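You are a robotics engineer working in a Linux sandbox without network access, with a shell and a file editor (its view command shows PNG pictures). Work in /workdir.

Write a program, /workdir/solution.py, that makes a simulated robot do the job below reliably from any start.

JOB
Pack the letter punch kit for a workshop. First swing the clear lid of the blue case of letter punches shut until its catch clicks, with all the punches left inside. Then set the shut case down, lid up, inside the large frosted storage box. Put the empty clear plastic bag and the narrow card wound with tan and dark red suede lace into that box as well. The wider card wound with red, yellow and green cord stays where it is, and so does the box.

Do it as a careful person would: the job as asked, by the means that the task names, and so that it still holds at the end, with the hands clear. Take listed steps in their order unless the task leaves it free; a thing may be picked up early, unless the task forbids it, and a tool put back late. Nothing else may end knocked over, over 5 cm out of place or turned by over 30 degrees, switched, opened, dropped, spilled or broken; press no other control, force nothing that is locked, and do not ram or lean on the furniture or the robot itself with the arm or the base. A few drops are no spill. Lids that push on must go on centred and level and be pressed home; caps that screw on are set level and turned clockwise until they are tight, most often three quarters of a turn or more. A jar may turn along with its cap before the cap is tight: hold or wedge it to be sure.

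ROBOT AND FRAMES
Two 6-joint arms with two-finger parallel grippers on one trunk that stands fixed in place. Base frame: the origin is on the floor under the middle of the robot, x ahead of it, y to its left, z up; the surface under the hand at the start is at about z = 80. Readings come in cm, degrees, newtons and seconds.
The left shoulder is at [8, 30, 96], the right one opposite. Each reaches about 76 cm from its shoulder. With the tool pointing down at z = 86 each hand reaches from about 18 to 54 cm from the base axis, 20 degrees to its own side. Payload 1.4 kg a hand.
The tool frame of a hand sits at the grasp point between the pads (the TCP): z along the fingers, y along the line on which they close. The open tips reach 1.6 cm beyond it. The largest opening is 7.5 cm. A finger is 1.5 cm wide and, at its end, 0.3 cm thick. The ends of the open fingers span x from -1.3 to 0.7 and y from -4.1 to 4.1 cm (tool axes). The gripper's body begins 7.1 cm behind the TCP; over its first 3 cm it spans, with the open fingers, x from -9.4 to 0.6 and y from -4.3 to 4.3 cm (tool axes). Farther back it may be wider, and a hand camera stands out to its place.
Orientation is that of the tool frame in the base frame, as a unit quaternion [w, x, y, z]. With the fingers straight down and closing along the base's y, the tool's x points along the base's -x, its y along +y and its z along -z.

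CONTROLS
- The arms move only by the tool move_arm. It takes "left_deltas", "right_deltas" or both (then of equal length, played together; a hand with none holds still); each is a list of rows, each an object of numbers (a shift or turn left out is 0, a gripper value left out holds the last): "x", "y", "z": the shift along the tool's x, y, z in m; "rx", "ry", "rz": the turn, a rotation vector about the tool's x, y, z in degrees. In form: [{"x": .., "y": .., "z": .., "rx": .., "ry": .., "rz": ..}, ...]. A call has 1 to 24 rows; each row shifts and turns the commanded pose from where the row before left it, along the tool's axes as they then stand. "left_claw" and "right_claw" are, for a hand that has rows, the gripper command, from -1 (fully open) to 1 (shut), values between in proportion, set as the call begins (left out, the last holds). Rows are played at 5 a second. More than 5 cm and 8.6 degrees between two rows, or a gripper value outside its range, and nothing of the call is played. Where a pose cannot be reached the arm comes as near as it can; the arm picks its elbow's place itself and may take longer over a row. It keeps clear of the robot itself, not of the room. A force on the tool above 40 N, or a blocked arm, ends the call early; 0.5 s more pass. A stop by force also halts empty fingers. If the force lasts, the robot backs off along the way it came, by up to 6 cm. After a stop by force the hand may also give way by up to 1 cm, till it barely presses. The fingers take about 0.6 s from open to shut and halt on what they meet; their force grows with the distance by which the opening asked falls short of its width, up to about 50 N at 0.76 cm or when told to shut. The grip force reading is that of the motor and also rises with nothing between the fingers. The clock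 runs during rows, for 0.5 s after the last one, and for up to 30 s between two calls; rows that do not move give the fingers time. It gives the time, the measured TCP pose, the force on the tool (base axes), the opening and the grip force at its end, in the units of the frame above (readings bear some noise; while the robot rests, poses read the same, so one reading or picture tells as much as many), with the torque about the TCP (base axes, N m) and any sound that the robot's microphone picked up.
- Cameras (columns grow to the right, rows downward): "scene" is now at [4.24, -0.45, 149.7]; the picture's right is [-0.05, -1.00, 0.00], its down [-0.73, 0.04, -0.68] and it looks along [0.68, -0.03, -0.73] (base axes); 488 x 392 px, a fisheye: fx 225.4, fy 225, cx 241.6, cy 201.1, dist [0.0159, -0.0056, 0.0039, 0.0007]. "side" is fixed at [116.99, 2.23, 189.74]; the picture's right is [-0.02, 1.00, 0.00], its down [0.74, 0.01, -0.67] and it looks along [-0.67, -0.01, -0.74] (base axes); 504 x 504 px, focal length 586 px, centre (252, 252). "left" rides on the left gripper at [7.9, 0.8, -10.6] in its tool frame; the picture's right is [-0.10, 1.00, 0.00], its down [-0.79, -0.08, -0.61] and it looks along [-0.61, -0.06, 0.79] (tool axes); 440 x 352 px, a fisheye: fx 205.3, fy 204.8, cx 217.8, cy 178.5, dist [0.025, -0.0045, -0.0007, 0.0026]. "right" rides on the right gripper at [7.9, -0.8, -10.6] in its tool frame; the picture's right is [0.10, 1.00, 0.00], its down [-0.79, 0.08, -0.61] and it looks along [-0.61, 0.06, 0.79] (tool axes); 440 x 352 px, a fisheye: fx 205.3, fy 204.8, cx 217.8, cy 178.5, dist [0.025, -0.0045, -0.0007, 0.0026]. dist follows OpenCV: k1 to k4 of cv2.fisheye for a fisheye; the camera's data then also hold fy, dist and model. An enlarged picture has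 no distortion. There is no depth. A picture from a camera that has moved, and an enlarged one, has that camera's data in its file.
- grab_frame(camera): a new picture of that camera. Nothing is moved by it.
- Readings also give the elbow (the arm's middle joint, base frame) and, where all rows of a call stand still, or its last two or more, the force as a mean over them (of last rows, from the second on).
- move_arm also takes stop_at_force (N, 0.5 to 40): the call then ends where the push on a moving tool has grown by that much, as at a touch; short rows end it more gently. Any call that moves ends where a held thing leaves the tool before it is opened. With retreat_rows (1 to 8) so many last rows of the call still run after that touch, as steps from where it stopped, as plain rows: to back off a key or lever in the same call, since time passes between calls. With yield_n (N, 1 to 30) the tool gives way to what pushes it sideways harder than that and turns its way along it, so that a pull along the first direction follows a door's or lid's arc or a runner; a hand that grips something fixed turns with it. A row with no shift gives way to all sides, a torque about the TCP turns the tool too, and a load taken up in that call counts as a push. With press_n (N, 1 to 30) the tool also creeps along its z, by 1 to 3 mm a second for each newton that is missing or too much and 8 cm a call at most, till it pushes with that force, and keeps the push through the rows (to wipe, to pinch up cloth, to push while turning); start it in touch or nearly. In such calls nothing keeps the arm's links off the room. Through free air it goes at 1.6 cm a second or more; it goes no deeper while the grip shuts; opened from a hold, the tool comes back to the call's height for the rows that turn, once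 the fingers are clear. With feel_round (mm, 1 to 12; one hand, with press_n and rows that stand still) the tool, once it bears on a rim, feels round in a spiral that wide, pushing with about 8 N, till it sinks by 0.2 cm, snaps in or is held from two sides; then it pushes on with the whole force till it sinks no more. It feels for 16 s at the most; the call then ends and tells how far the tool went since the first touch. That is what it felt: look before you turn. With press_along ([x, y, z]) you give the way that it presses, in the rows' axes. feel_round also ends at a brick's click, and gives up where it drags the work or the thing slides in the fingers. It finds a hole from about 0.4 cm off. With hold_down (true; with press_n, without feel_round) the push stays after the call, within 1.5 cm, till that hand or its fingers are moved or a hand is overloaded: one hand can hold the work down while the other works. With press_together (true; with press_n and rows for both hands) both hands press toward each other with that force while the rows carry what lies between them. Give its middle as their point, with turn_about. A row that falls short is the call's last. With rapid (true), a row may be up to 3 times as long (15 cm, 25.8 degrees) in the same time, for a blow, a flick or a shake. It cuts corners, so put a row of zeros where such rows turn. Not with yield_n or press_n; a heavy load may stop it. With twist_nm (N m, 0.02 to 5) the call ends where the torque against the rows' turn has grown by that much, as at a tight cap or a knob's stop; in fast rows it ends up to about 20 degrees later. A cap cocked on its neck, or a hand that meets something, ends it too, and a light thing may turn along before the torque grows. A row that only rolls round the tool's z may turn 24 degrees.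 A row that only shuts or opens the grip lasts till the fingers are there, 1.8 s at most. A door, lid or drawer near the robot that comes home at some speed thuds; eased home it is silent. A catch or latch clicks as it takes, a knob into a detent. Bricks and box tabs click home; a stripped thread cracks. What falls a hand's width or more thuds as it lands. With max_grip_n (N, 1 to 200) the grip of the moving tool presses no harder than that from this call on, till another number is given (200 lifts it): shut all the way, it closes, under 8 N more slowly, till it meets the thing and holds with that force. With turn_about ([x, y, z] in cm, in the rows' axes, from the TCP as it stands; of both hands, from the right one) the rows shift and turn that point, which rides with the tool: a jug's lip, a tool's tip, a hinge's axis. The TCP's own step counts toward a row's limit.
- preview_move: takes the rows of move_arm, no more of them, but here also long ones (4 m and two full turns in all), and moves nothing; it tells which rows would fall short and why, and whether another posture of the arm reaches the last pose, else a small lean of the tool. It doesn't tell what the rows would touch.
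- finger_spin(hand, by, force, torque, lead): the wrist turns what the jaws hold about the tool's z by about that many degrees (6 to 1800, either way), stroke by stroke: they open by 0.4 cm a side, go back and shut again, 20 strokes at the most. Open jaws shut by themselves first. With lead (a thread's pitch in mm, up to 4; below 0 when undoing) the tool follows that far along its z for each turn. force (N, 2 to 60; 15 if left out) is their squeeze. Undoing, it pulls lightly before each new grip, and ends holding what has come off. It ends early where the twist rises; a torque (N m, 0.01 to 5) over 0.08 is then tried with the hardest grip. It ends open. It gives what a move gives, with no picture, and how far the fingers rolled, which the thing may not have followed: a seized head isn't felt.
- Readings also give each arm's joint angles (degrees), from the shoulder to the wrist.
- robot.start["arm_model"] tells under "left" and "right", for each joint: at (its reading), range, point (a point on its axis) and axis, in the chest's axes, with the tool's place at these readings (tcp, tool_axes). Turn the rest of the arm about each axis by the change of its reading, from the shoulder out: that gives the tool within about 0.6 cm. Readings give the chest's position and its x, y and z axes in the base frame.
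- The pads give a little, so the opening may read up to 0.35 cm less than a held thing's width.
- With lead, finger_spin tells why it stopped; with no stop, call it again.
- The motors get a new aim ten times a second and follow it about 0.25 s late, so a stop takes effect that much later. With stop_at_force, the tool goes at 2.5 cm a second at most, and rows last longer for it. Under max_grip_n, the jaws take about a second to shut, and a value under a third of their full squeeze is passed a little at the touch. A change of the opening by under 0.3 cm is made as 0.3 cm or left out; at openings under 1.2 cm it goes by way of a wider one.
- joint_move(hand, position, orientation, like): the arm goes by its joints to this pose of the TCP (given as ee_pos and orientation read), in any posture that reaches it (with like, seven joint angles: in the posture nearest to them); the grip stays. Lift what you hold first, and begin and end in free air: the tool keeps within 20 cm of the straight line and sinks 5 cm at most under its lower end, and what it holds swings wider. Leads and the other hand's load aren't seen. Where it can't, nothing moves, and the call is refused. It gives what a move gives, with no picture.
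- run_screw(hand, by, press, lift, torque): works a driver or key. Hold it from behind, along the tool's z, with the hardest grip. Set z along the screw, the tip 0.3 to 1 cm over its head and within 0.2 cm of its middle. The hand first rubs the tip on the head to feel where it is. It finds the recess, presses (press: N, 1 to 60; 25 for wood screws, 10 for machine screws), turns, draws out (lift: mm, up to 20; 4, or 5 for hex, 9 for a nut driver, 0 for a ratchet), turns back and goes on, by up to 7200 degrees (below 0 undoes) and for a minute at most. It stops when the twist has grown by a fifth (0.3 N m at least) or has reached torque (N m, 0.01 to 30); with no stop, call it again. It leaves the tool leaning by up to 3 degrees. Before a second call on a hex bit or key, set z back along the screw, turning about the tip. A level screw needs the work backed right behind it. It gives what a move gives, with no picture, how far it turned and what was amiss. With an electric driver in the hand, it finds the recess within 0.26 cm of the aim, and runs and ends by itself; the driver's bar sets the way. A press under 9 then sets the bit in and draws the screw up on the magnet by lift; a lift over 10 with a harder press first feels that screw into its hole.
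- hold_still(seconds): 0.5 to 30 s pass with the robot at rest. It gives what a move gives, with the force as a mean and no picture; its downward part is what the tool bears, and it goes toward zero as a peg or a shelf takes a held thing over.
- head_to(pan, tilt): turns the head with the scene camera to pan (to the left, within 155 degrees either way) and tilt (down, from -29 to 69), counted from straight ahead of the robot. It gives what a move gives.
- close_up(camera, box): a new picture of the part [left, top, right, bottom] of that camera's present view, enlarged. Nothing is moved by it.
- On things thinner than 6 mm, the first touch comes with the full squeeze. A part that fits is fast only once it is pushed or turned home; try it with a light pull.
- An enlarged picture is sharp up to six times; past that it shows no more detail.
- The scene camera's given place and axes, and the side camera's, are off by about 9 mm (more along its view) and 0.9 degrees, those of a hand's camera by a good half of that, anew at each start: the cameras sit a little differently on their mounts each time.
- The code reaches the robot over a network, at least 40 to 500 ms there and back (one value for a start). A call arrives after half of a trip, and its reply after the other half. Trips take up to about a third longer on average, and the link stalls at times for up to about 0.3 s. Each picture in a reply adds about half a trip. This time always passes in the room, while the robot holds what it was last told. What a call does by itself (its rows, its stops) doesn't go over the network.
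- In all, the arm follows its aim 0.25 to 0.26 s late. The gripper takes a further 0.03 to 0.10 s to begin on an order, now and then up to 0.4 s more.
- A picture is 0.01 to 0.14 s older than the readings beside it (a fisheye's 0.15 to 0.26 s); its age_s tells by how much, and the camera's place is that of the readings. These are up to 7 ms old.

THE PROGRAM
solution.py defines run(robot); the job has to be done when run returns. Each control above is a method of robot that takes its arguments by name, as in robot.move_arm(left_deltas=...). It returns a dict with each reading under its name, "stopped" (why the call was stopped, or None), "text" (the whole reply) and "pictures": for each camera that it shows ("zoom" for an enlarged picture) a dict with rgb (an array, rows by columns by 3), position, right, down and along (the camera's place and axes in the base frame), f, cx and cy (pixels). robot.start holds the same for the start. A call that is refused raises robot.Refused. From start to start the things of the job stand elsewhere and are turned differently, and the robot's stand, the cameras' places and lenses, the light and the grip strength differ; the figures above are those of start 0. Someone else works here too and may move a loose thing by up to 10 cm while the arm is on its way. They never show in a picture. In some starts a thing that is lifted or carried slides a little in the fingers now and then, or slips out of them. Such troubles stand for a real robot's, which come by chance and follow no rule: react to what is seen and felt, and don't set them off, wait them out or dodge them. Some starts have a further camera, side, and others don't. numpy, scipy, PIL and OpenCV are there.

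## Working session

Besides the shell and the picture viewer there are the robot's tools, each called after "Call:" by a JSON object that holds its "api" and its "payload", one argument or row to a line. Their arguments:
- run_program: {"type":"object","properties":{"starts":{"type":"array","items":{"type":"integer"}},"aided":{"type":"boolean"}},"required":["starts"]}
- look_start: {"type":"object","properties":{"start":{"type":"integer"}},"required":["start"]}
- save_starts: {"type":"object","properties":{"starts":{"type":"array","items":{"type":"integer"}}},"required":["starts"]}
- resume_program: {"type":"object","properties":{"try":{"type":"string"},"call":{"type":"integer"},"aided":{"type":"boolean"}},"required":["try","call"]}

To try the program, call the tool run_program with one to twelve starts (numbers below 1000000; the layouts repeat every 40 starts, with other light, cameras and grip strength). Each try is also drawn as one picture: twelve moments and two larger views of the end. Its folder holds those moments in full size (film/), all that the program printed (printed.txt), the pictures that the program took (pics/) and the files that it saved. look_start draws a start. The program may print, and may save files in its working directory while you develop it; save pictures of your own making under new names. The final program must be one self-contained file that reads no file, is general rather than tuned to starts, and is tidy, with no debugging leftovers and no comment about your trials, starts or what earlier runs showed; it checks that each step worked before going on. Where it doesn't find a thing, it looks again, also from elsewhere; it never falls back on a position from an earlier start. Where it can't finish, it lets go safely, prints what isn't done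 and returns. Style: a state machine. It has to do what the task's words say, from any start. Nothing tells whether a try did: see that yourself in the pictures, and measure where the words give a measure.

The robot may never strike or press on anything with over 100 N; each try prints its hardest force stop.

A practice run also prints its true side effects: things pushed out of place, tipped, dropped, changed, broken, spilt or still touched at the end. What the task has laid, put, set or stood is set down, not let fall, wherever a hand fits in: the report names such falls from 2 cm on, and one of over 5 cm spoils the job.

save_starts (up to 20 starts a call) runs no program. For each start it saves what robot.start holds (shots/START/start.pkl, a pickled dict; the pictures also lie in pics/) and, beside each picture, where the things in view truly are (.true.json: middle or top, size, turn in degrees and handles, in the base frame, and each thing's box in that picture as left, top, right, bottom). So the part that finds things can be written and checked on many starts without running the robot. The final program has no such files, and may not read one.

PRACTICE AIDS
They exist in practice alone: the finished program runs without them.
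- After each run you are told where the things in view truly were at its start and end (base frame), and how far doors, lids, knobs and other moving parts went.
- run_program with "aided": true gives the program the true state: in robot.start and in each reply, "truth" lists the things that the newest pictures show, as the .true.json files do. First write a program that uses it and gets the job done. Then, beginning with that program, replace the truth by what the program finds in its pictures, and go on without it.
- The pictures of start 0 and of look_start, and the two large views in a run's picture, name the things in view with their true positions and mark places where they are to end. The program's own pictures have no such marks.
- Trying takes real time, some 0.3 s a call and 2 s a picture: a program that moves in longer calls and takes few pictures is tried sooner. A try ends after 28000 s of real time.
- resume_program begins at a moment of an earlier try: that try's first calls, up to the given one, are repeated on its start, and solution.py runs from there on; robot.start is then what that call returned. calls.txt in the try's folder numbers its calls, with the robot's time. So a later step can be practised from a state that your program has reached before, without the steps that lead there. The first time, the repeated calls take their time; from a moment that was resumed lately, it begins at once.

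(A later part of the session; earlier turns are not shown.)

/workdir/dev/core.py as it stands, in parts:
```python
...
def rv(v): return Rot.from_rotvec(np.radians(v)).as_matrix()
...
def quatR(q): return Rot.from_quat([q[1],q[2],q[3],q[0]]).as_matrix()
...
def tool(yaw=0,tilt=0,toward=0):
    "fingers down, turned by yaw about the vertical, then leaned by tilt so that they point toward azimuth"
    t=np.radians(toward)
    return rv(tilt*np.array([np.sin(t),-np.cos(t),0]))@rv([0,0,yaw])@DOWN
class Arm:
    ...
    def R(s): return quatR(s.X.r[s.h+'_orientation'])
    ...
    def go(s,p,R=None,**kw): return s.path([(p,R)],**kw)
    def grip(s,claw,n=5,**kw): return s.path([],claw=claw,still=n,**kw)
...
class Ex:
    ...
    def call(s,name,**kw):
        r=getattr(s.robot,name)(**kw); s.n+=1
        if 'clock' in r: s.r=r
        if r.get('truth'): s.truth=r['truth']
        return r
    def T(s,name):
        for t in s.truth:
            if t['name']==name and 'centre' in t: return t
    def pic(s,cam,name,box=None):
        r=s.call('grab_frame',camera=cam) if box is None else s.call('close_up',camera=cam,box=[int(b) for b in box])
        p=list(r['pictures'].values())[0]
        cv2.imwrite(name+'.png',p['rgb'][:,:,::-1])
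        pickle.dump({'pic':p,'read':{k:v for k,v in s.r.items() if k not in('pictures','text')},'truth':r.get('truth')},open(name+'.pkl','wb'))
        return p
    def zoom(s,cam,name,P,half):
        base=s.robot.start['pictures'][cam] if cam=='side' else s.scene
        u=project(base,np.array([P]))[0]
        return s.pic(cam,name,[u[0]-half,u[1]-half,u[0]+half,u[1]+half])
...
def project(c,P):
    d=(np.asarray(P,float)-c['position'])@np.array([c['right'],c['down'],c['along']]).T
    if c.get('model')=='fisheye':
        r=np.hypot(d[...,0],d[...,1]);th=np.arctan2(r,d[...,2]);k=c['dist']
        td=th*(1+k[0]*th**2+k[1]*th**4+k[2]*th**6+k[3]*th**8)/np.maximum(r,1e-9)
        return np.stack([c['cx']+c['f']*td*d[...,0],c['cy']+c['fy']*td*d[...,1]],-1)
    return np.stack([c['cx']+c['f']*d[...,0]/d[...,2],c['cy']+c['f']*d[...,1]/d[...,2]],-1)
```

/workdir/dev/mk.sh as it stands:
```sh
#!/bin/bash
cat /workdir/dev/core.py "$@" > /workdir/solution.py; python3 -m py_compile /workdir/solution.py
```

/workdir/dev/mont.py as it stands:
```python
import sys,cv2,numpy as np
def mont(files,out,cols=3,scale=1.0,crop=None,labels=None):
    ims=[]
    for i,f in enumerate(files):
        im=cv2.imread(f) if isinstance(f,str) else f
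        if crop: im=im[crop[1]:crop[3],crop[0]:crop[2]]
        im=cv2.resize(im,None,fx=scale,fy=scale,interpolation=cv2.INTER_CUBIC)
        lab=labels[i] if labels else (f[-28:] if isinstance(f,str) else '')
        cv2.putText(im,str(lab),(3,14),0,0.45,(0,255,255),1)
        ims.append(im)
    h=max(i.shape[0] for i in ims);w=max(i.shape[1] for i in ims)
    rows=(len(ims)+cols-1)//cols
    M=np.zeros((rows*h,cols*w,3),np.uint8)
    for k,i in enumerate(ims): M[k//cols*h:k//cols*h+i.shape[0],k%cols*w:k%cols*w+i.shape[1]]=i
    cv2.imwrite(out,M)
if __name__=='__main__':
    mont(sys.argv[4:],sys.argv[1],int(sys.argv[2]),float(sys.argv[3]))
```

View /workdir/view/a.png

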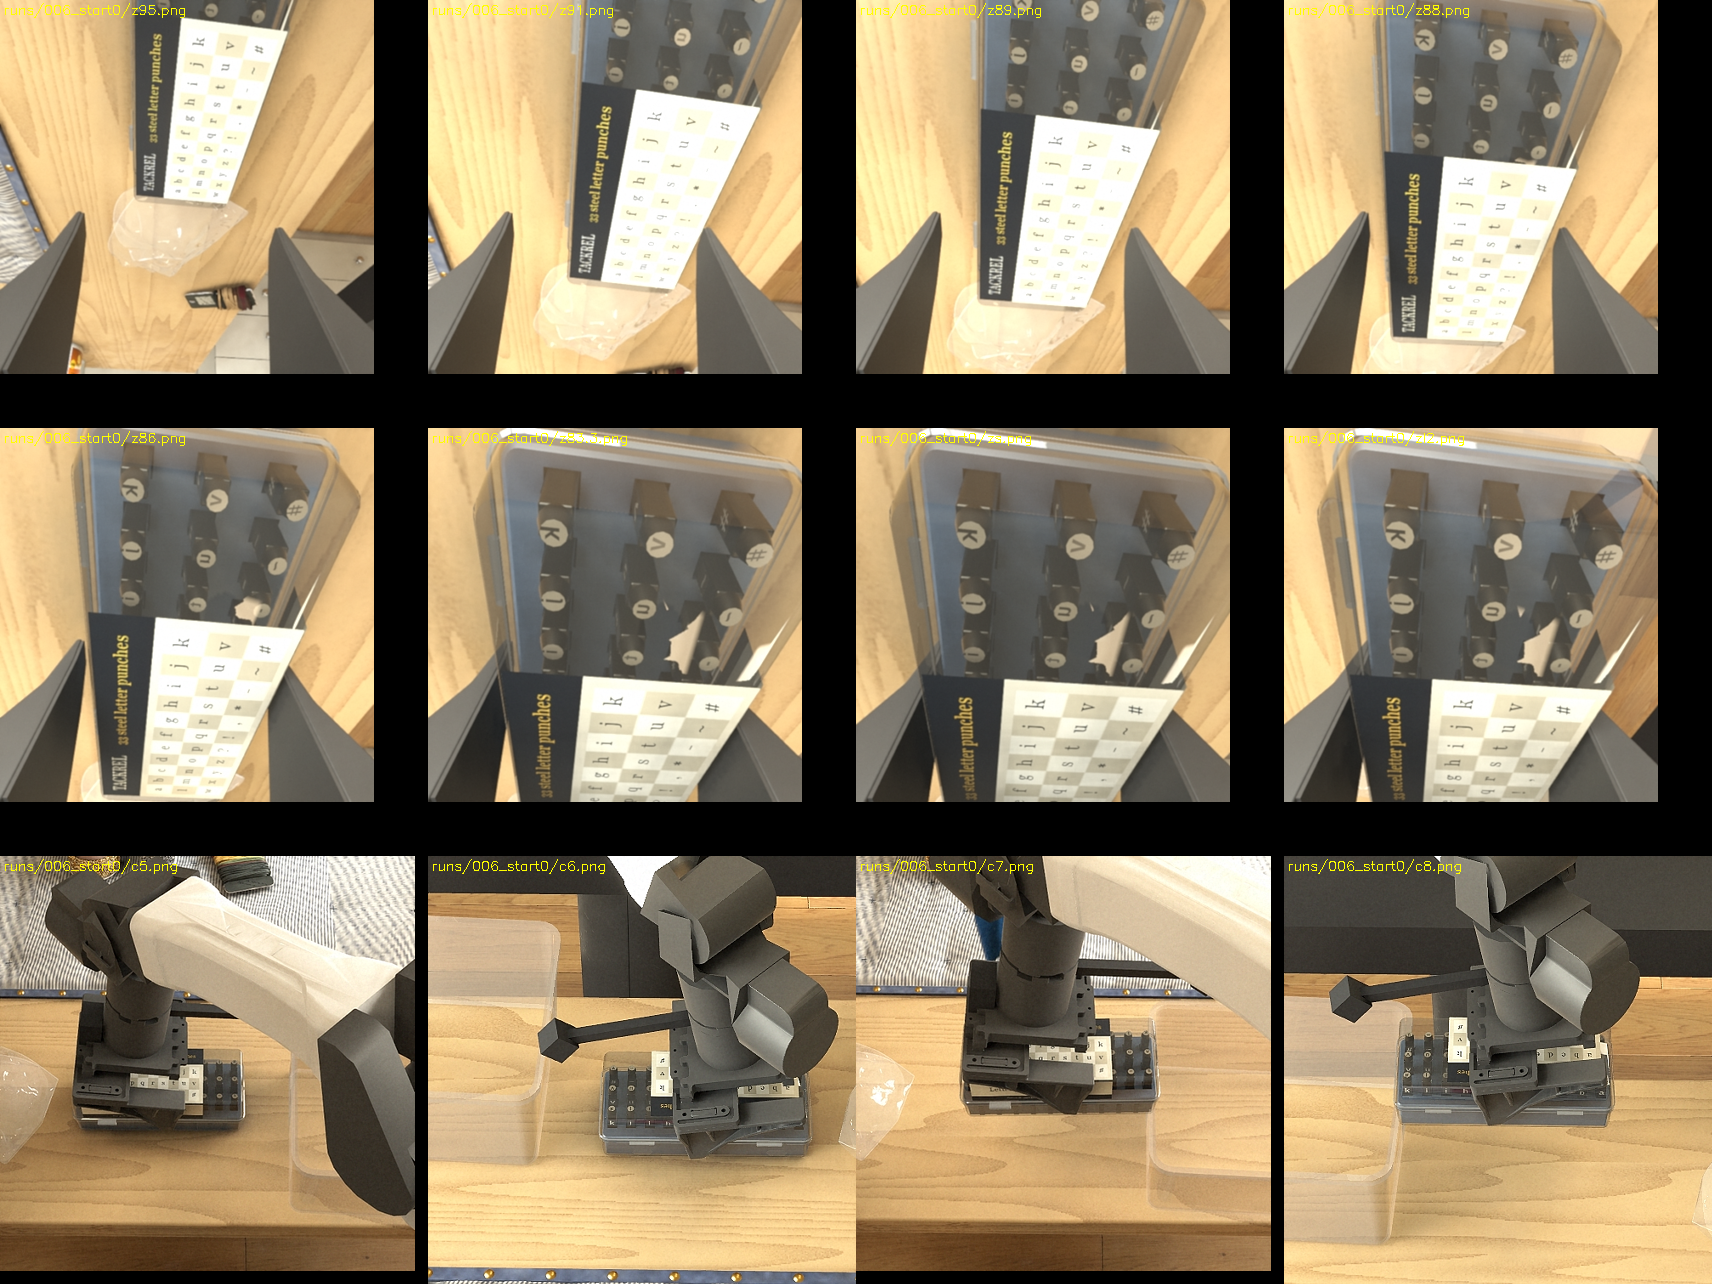

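```bash
cd /workdir; python3 dev/mont.py view/a.png 2 1.5 runs/006_start0/{o1,o2,c1,c2}.png
```

```text
(no output)
```

View /workdir/view/a.png

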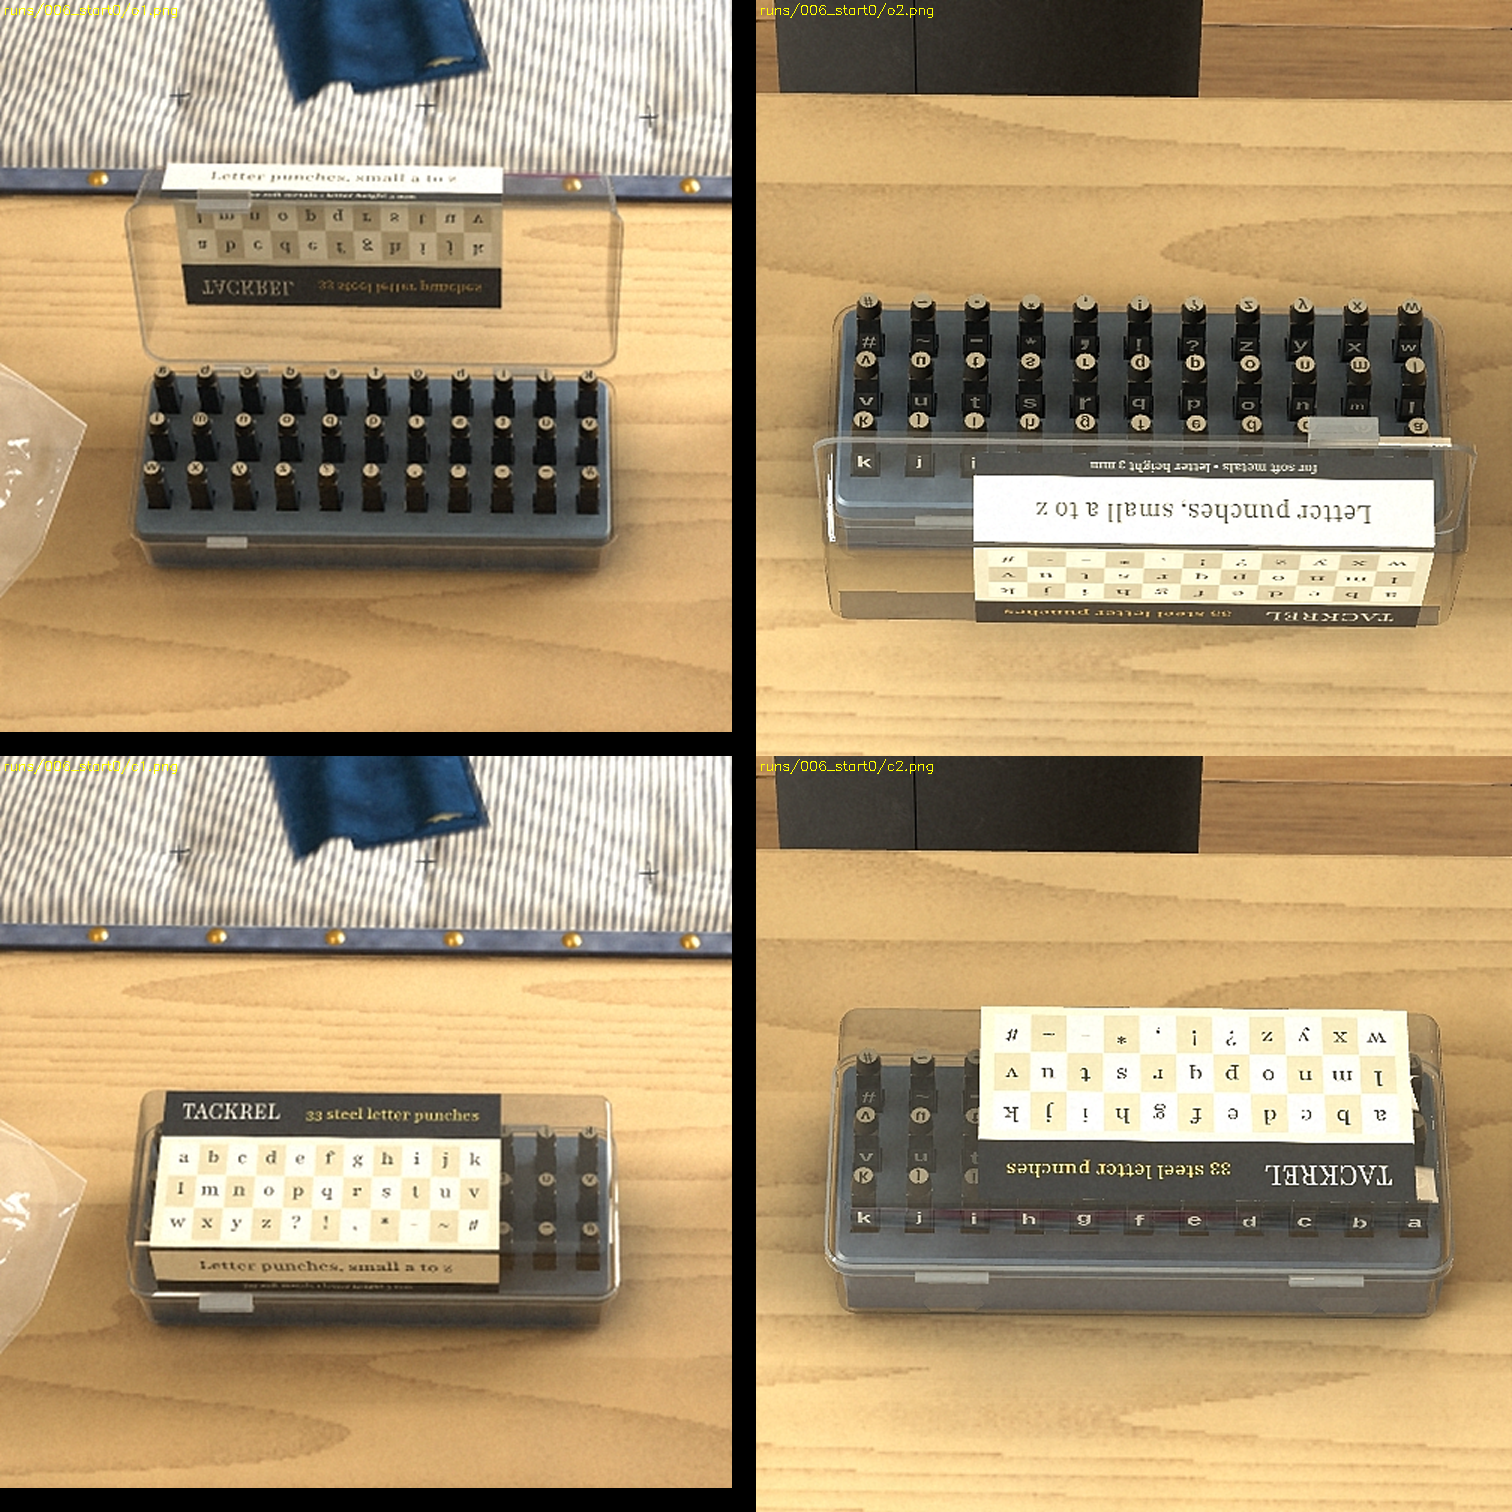

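```bash
cd /workdir/dev; cat > cal1.py <<'E'
from core import *
from scipy.optimize import least_squares
D='../runs/006_start0/'
ld=lambda n: pickle.load(open(D+n+'.pkl','rb'))['pic']
def adj(c,x):
    c=dict(c);R=rv(x[:3])
    for k in('right','down','along'): c[k]=R@c[k]
    c['position']=c['position']+x[3:6]; return c
def tops(p,corners):
    # corners: px of (front-left, front-right, back-left, back-right) tops
    G=np.array([[x,y] for x in(40.5,42.5,44.5) for y in np.arange(12.5,-3,-1.5)])
    H=cv2.getPerspectiveTransform(np.float32([[40.5,12.5],[40.5,-2.5],[44.5,12.5],[44.5,-2.5]]),np.float32(corners))
    U=cv2.perspectiveTransform(G[None],H)[0]
    return np.c_[G,np.full(len(G),85.0)],U
cams=[]
for n,cs in(('o1',np.array([[151,467],[589,472],[161,371],[589,374]])/1.5),('o2',(np.array([[1410,306],[869,301],[1416,425],[863,421]])-[756,0])/1.5)):
    p=ld(n);P,U=tops(p,cs-0.17)
    r=least_squares(lambda x:np.r_[((project(adj(p,x),P)-U)/2).ravel(),x[:3]/0.9,x[3:]/0.9],np.zeros(6))
    print(n,r.x.round(2),np.abs(r.fun[:-6]).max()*2); cams.append(adj(p,r.x))
def ray(c,u): d=c['along']+(u[0]-c['cx'])/c['f']*c['right']+(u[1]-c['cy'])/c['f']*c['down']; return d/np.linalg.norm(d)
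def tri(u1,u2):
    A=np.zeros((3,3));b=np.zeros(3)
    for c,u in zip(cams,(u1,u2)):
        d=ray(c,u);M=np.eye(3)-np.outer(d,d);A+=M;b+=M@c['position']
    return np.linalg.solve(A,b)
f1=lambda u:(np.array(u)-[0,756])/1.5-.17; f2=lambda u:(np.array(u)-[756,756])/1.5-.17
for nm,a,b in[('white back L',(161,1136),(1414,1143)),('white back R',(500,1138),(978,1139)),('white front L',(149,1245),(1407,1011)),('white front R',(499,1249),(981,1006)),('dark back L',(166,1091),(1417,1203)),('dark back R',(501,1094),(977,1199))]:
    print(nm,(tri(f1(a),f2(b))-[42.5,5,80]).round(2))
f1=lambda u:(np.array(u))/1.5-.17; f2=lambda u:(np.array(u)-[756,0])/1.5-.17
for nm,a,b in[('open front white top L',(166,162),(1434,543)),('top R',(503,166),(973,542)),('low L',(161,189),(1434,479)),('low R',(503,193),(973,475))]:
    print(nm,(tri(f1(a),f2(b))-[42.5,5,80]).round(2))
E
python3 cal1.py
```

```text
o1 [-0.26  0.    0.44  0.67 -0.11 -1.27] 1.509816932372928
o2 [-0.26 -0.11 -0.22 -0.55  0.25 -0.82] 1.2645444486392279
white back L [1.18 7.37 5.63]
white back R [ 1.2  -4.45  5.66]
white front L [-3.24  7.37  5.67]
white front R [-3.28 -4.45  5.68]
dark back L [3.11 7.37 5.59]
dark back R [ 3.11 -4.45  5.59]
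open front white top L [8.26 7.37 8.79]
top R [ 8.29 -4.46  8.69]
low L [6.65 7.37 9.3 ]
low R [ 6.63 -4.48  9.27]
```

```bash
cd /workdir
cat > dev/e4.py <<'E'
def run(robot):
    X=Ex(robot);L,R=X.L,X.Rt
    L.go(L.cp+[0,0,8],tag='up'); R.go(R.cp+[0,0,9],tag='up')
    X.call('head_to',pan=0,tilt=60); X.scene=X.pic('scene','s0')
    def tb(): t=X.T('clear cord bag'); print('   bag',t['centre'],t['corners'],t['top_z'])
    def tc(): t=X.T('suede lace card'); print('   card',t['centre'],t['yaw'],t['tilt'],t['foot_top_z'])
    b=np.array(X.T('clear cord bag')['centre']); Rr=tool(0,5,0)
    L.go([*b[:2],92],Rr,tag='above'); X.pic('left','b0',[110,20,330,240])
    L.go([*b[:2],84],Rr,tag='z84',step=1); X.pic('left','b1',[110,20,330,240]);tb()
    L.go([*b[:2],81.9],Rr,tag='z82',step=0.5); X.pic('left','b2',[110,20,330,240]);tb()
    L.grip(1,tag='shut',n=6); X.pic('left','b3',[110,20,330,240]);tb()
    L.go([*b[:2],94],Rr,tag='lift',step=1.5); X.pic('left','b4',[110,20,330,240]);tb()
    X.zoom('side','b5',L.p,70); X.zoom('scene','b6',L.p,50)
    L.go([*b[:2],82.6],Rr,tag='down',step=1.5); L.grip(-0.3,tag='open'); L.go([*b[:2],94],Rr,tag='lift',step=1.5,claw=-1);X.pic('left','b7',[110,20,330,240]);tb()
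    k=X.T('suede lace card'); c=np.array(k['centre']); Rr=tool(k['yaw']+90,0,0)
    L.go([*c[:2],90],Rr,tag='above'); X.pic('left','k0',[110,20,330,240]);tc()
    L.go([*c[:2],85],Rr,tag='above'); X.pic('left','k1',[110,20,330,240]);tc()
    L.go([*c[:2],81.9],Rr,tag='z82',step=0.5); X.pic('left','k2',[110,20,330,240]);tc()
    L.grip(1,tag='shut',n=7,max_grip_n=10); X.pic('left','k3',[110,20,330,240]);tc()
    L.go([*c[:2],94],Rr,tag='lift',step=1.5); X.pic('left','k4',[110,20,330,240]);tc()
    X.zoom('side','k5',L.p,50)
    L.go([*c[:2],82.0],Rr,tag='down',step=1.5); L.grip(-1,tag='open'); L.go([*c[:2],94],Rr,tag='lift',step=1.5,claw=-1);X.pic('left','k7',[110,20,330,240]);tc()
E
dev/mk.sh dev/e4.py
```

```text
(no output)
```

Call:
{"api": "run_program", "payload": {
  "starts": [0],
  "aided": true
}}

```text
start 0: the program ran to its end; ended at 45 s after 35 calls; force stops 0; side effects: none; picture: runs/007_start0/film.png
truly, at the start (base frame, cm): punch case lid middle [49.1, 5.0, 85.7], turned to 105.0 degrees (shut 0.0, open 105.0); letter punch case middle [42.3, 5.0, 81.4], turned -90.0 degrees; frosted storage box top [37.9, -24.3, 80.3], turned -93.0 degrees; clear cord bag middle [42.5, 24.0, 81.2]; frosted storage box middle [37.9, -24.3, 85.2], turned -93.0 degrees; suede lace card middle [33.9, 41.3, 81.2], turned -62.0 degrees; letter punch middle [40.5, 12.5, 82.6], turned -90.0 degrees; letter punch middle [42.5, 12.5, 82.6], turned -90.0 degrees; letter punch middle [44.5, 12.5, 82.6], turned -90.0 degrees; letter punch middle [40.5, 11.0, 82.6], turned -90.0 degrees; letter punch middle [42.5, 11.0, 82.6], turned -90.0 degrees; letter punch middle [44.5, 11.0, 82.6], turned -90.0 degrees; letter punch middle [40.5,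 9.5, 82.6], turned -90.0 degrees; letter punch middle [42.5, 9.5, 82.6], turned -90.0 degrees; letter punch middle [44.5, 9.5, 82.6], turned -90.0 degrees; letter punch middle [40.5, 8.0, 82.6], turned -90.0 degrees
truly, at the end (base frame, cm): punch case lid middle [49.1, 5.0, 85.7], turned to 105.0 degrees (shut 0.0, open 105.0); letter punch case middle [42.3, 5.0, 81.4], turned -90.0 degrees; frosted storage box top [37.9, -24.3, 80.3], turned -93.0 degrees; clear cord bag middle [42.4, 24.3, 81.3]; frosted storage box middle [37.9, -24.3, 85.2], turned -93.0 degrees; suede lace card middle [34.0, 41.4, 81.2], turned -62.0 degrees; letter punch middle [40.5, -2.5, 82.6], turned -90.0 degrees; letter punch middle [42.5, -2.5, 82.6], turned -90.0 degrees; letter punch middle [44.5, -2.5, 82.6], turned -90.0 degrees; letter punch middle [40.5, 12.5, 82.6], turned -90.0 degrees; letter punch middle [42.5, 12.5, 82.6], turned -90.0 degrees; copper ring middle [62.2, 49.5, 80.7], turned -90.0 degrees; letter punch middle [40.5, -1.0, 82.6], turned -90.0 degrees; letter punch middle [42.5, -1.0, 82.6], turned -90.0 degrees; letter punch middle [44.5, 12.5, 82.6], turned -90.0 degrees; letter punch middle [44.5, -1.0, 82.6], turned -90.0 degrees
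truly, parts that move: punch case lid turns from 0 (shut) to 105 (open) degrees: 105 at the start, 105 to 105 on the way, 105 at the end
.0, 80.8] [[47.7, 28.6, 80.3], [39.7, 30.4, 80.6], [34.9, 19.8, 80.4], [44.7, 15.9, 80.7]] 83.8
[9] z82 t=10.2 left p=[42.61 23.91 82.26] dp=[ 0.11 -0.09  0.36] dR=[-0.4 -0.4 -0.2] F=[1.  0.3 1.8] w=7.49 g=0.1  
   bag [42.4, 23.9, 80.6] [[47.8, 28.4, 80.2], [39.8, 30.2, 81.0], [34.9, 19.9, 80.3], [44.7, 16.2, 81.4]] 83.3
[11] shut t=14.4 left p=[42.59 23.91 82.24] dp=[ 0.09 -0.09  0.34] dR=[-0.3 -0.4 -0.2] F=[-0.4  0.9  2.4] w=0.17 g=49.9  
   bag [43.3, 23.4, 81.4] [[49.6, 25.8, 81.3], [39.6, 26.8, 80.4], [36.8, 19.2, 80.8], [49.1, 19.2, 80.9]] 85.2
[13] lift t=17.1 left p=[42.36 23.92 93.28] dp=[-0.14 -0.08 -0.72] dR=[-0.1  1.2 -0.2] F=[ 0.3  0.3 -3.4] w=0.17 g=50.1  
   bag [42.3, 23.3, 90.8] [[46.6, 19.7, 86.5], [48.5, 24.3, 95.2], [38.5, 26.3, 91.3], [36.3, 19.2, 92.9]] 96.2
[17] down t=20.4 left p=[42.75 23.91 83.06] dp=[ 0.25 -0.09  0.46] dR=[-0.3 -0.4 -0.1] F=[ 1.4 -0.4  2.3] w=0.17 g=50.4  
[18] open t=22.3 left p=[42.74 23.84 83.03] dp=[ 0.24 -0.16  0.43] dR=[-0.3 -0.4 -0.2] F=[-0.2  0.9  1.8] w=4.9 g=0.1  
[19] lift t=24.6 left p=[42.24 24.   93.3 ] dp=[-0.26  0.   -0.7 ] dR=[-0.1  1.1 -0.2] F=[-3.4  0.8 -2.1] w=7.49 g=0.1  
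   bag [42.4, 24.3, 81.3] [[47.4, 29.5, 80.9], [38.6, 28.0, 80.9], [35.3, 20.2, 80.2], [47.1, 19.2, 80.5]] 85.0
[21] above t=27.0 left p=[33.91 41.31 90.02] dp=[0.01 0.01 0.02] dR=[0.3 0.3 0.2] F=[ 1.1 -0.2  1.1] w=7.49 g=0.1  
   card [33.9, 41.3, 81.2] -62.0 0 [80.0, 82.4]
[23] above t=28.4 left p=[34.02 41.39 85.47] dp=[0.12 0.09 0.47] dR=[ 0.6 -0.3  0.1] F=[ 0.4 -1.   1. ] w=7.49 g=0.0  
   card [33.9, 41.3, 81.2] -62.0 0 [80.0, 82.4]
[25] z82 t=30.7 left p=[34.07 41.52 82.25] dp=[0.17 0.22 0.35] dR=[ 0.6 -0.3  0.1] F=[0.1 0.2 2. ] w=7.49 g=0.1  
   card [33.9, 41.3, 81.2] -62.0 0 [80.0, 82.4]
[27] shut t=34.1 left p=[33.98 41.41 82.05] dp=[0.08 0.11 0.15] dR=[ 0.3 -0.3  0. ] F=[0.3 0.5 1.3] w=5.92 g=10.4  
   card [33.8, 41.3, 81.2] -62.0 0 [80.0, 82.4]
[29] lift t=36.9 left p=[33.8  41.25 93.35] dp=[-0.1  -0.05 -0.65] dR=[-0.2  0.9  0.1] F=[-1.  -2.  -3.2] w=5.92 g=10.8  
   card [33.6, 41.2, 92.5] -62.0 1 [91.1, 93.8]
[32] down t=39.8 left p=[34.16 41.45 82.34] dp=[0.26 0.15 0.34] dR=[ 0.4 -0.5  0. ] F=[ 0.  -1.   0.6] w=5.92 g=11.0  
[33] open t=41.7 left p=[34.16 41.42 82.34] dp=[0.26 0.12 0.34] dR=[ 0.4 -0.5 -0.1] F=[ 0.1 -0.6  2. ] w=7.49 g=0.1  
[34] lift t=44.2 left p=[33.81 41.23 93.37] dp=[-0.09 -0.07 -0.63] dR=[-0.2  0.9  0. ] F=[-0.5  0.  -2.2] w=7.49 g=0.1  
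   card [34.0, 41.4, 81.2] -62.0 0 [80.0, 82.4]
```

```bash
cd /workdir; python3 dev/mont.py view/a.png 4 0.8 runs/007_start0/{b0,b2,b3,b4,b5,b6,b7,k0,k1,k3,k4,k5}.png
```

```text
(no output)
```

View /workdir/view/a.png

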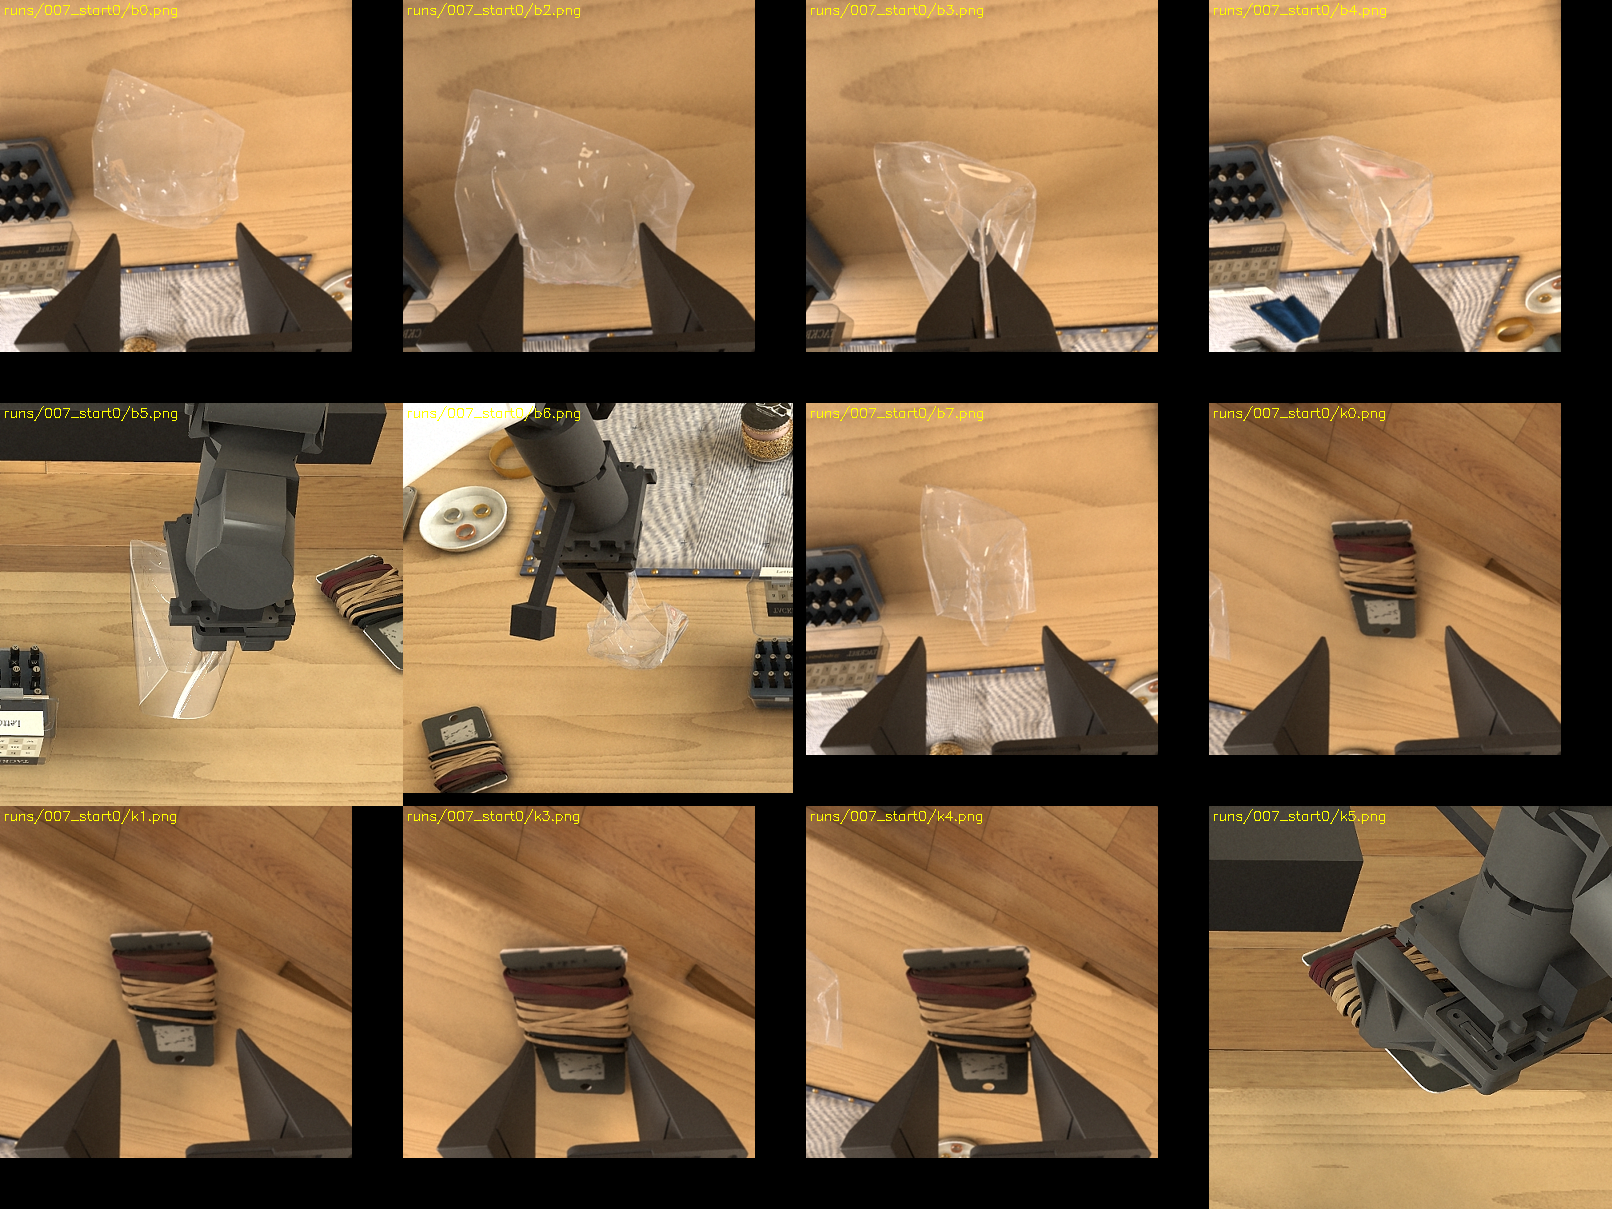

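```bash
cd /workdir
python3 dev/mont.py view/a.png 2 1.6 runs/004_start0/g{1,2,3,4}.png
```

```text
(no output)
```

View /workdir/view/a.png

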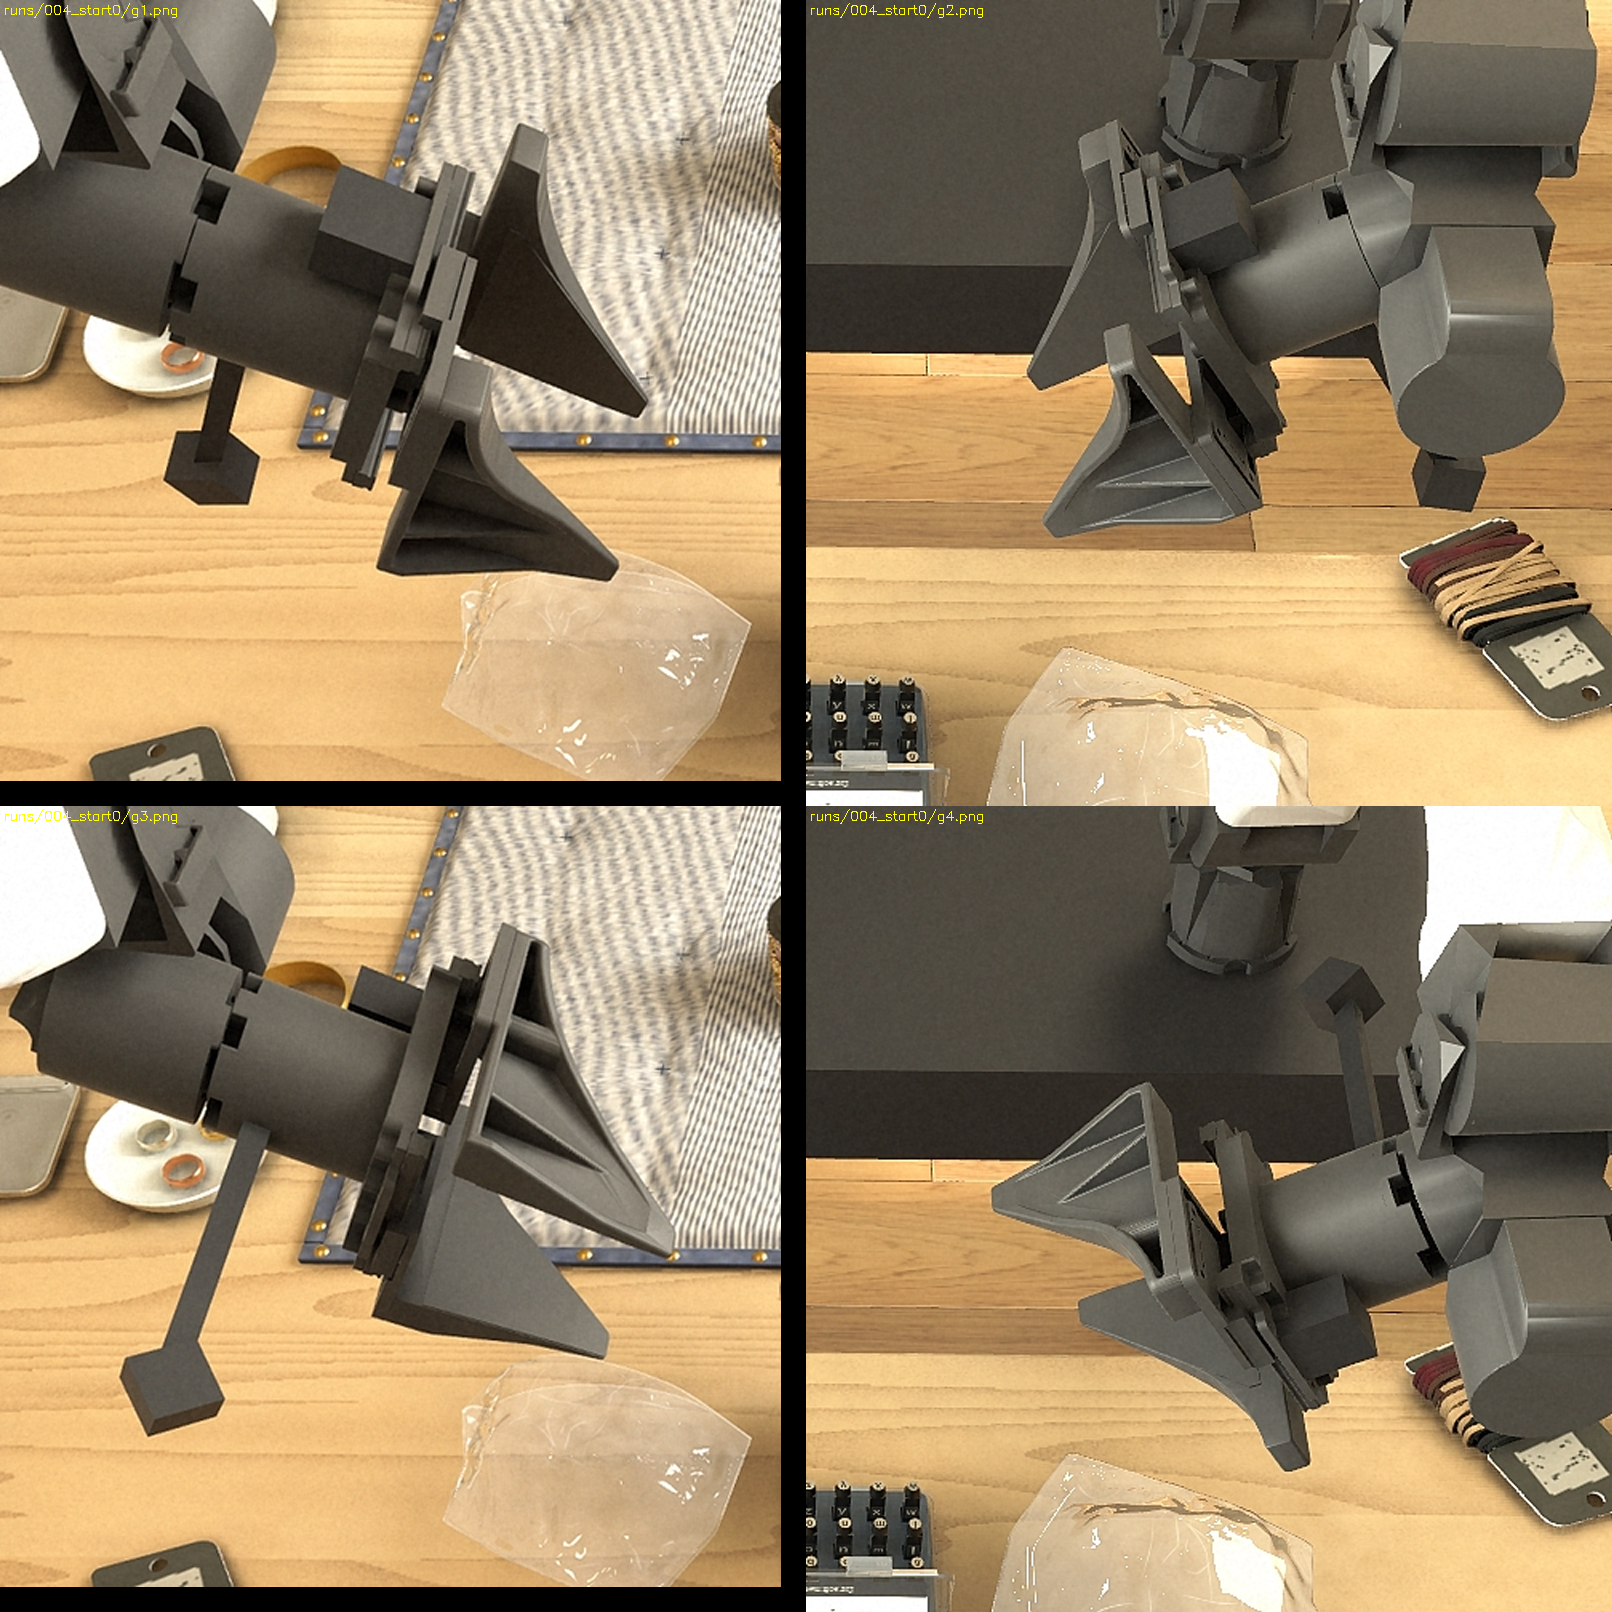

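```bash
cd /workdir/dev; cat > cal2.py <<'E'
from core import *
D='../runs/004_start0/'
ld=lambda n: pickle.load(open(D+n+'.pkl','rb'))
def adj(c,x):
    c=dict(c);R=rv(x[:3])
    for k in('right','down','along'): c[k]=R@c[k]
    c['position']=c['position']+x[3:6]; return c
xs=[np.array([-0.26,0,0.44,0.67,-0.11,-1.27]),np.array([-0.26,-0.11,-0.22,-0.55,0.25,-0.82])]
def ray(c,u): d=c['along']+(u[0]-c['cx'])/c['f']*c['right']+(u[1]-c['cy'])/c['f']*c['down']; return d/np.linalg.norm(d)
def go(n1,n2,oy,pts):
    a,b=ld(n1),ld(n2);cams=[adj(a['pic'],xs[0]),adj(b['pic'],xs[1])]
    p=np.array(a['read']['left_ee_pos']);R=quatR(a['read']['left_orientation'])
    for nm,u1,u2 in pts:
        us=[(np.array(u1)-[0,oy])/1.6-.2,(np.array(u2)-[806,oy])/1.6-.2]
        A=np.zeros((3,3));B=np.zeros(3)
        for c,u in zip(cams,us):
            d=ray(c,u);M=np.eye(3)-np.outer(d,d);A+=M;B+=M@c['position']
        P=np.linalg.solve(A,B); print(nm,((P-p)@R).round(1),'res',np.abs(project(cams[0],P)-us[0]).max().round(1))
go('g1','g2',0,[('near tip camside',(611,581),(1041,390)),('near tip back',(619,566),(1028,374)),('far tip camside',(639,416),(1058,537)),('far tip back',(648,402),(1044,520)),
 ('far root back inner',(519,125),(1128,324)),('far root back inner low',(547,134),(1105,333)),('near root back outer',(440,405),(1116,120)),('near root back outer low',(480,408),(1085,137)),('cam cube',(210,470),(1448,480))])
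go('g3','g4',806,[('upper tip camside',(670,1255),(992,1190)),('lower tip camside',(604,1358),(1080,1302)),('upper root camside outer',(455,1170),(1165,1105)),('upper root camside outer low',(482,1178),(1145,1083)),('upper root back outer',(512,926),(1183,1292)),('cam cube',(172,1388),(1343,993)),('stalk root',(255,1135),(1368,1148))])
E
python3 cal2.py
```

```text
near tip camside [ 0.8 -4.2  1.5] res 3.0
near tip back [-0.3 -4.2  1.5] res 2.3
far tip camside [0.8 3.7 1.4] res 2.7
far tip back [-0.4  3.6  1.5] res 2.3
far root back inner [-10.2   4.7  -6.2] res 4.8
far root back inner low [-10.3   4.8  -5.3] res 4.8
near root back outer [-9.4 -6.5 -6.4] res 8.3
near root back outer low [-9.5 -6.2 -5.2] res 5.7
cam cube [  8.7   0.6 -12.4] res 0.5
upper tip camside [ 0.9 -3.8  1.8] res 1.9
lower tip camside [0.8 4.  1.6] res 1.9
upper root camside outer [ 1.1 -4.7 -5.9] res 2.7
upper root camside outer low [ 1.7 -5.5 -5.3] res 7.0
upper root back outer [-9.3 -6.  -6.2] res 0.5
cam cube [  8.9   0.7 -12. ] res 5.0
stalk root [ -0.7  -0.6 -12.1] res 4.1
```

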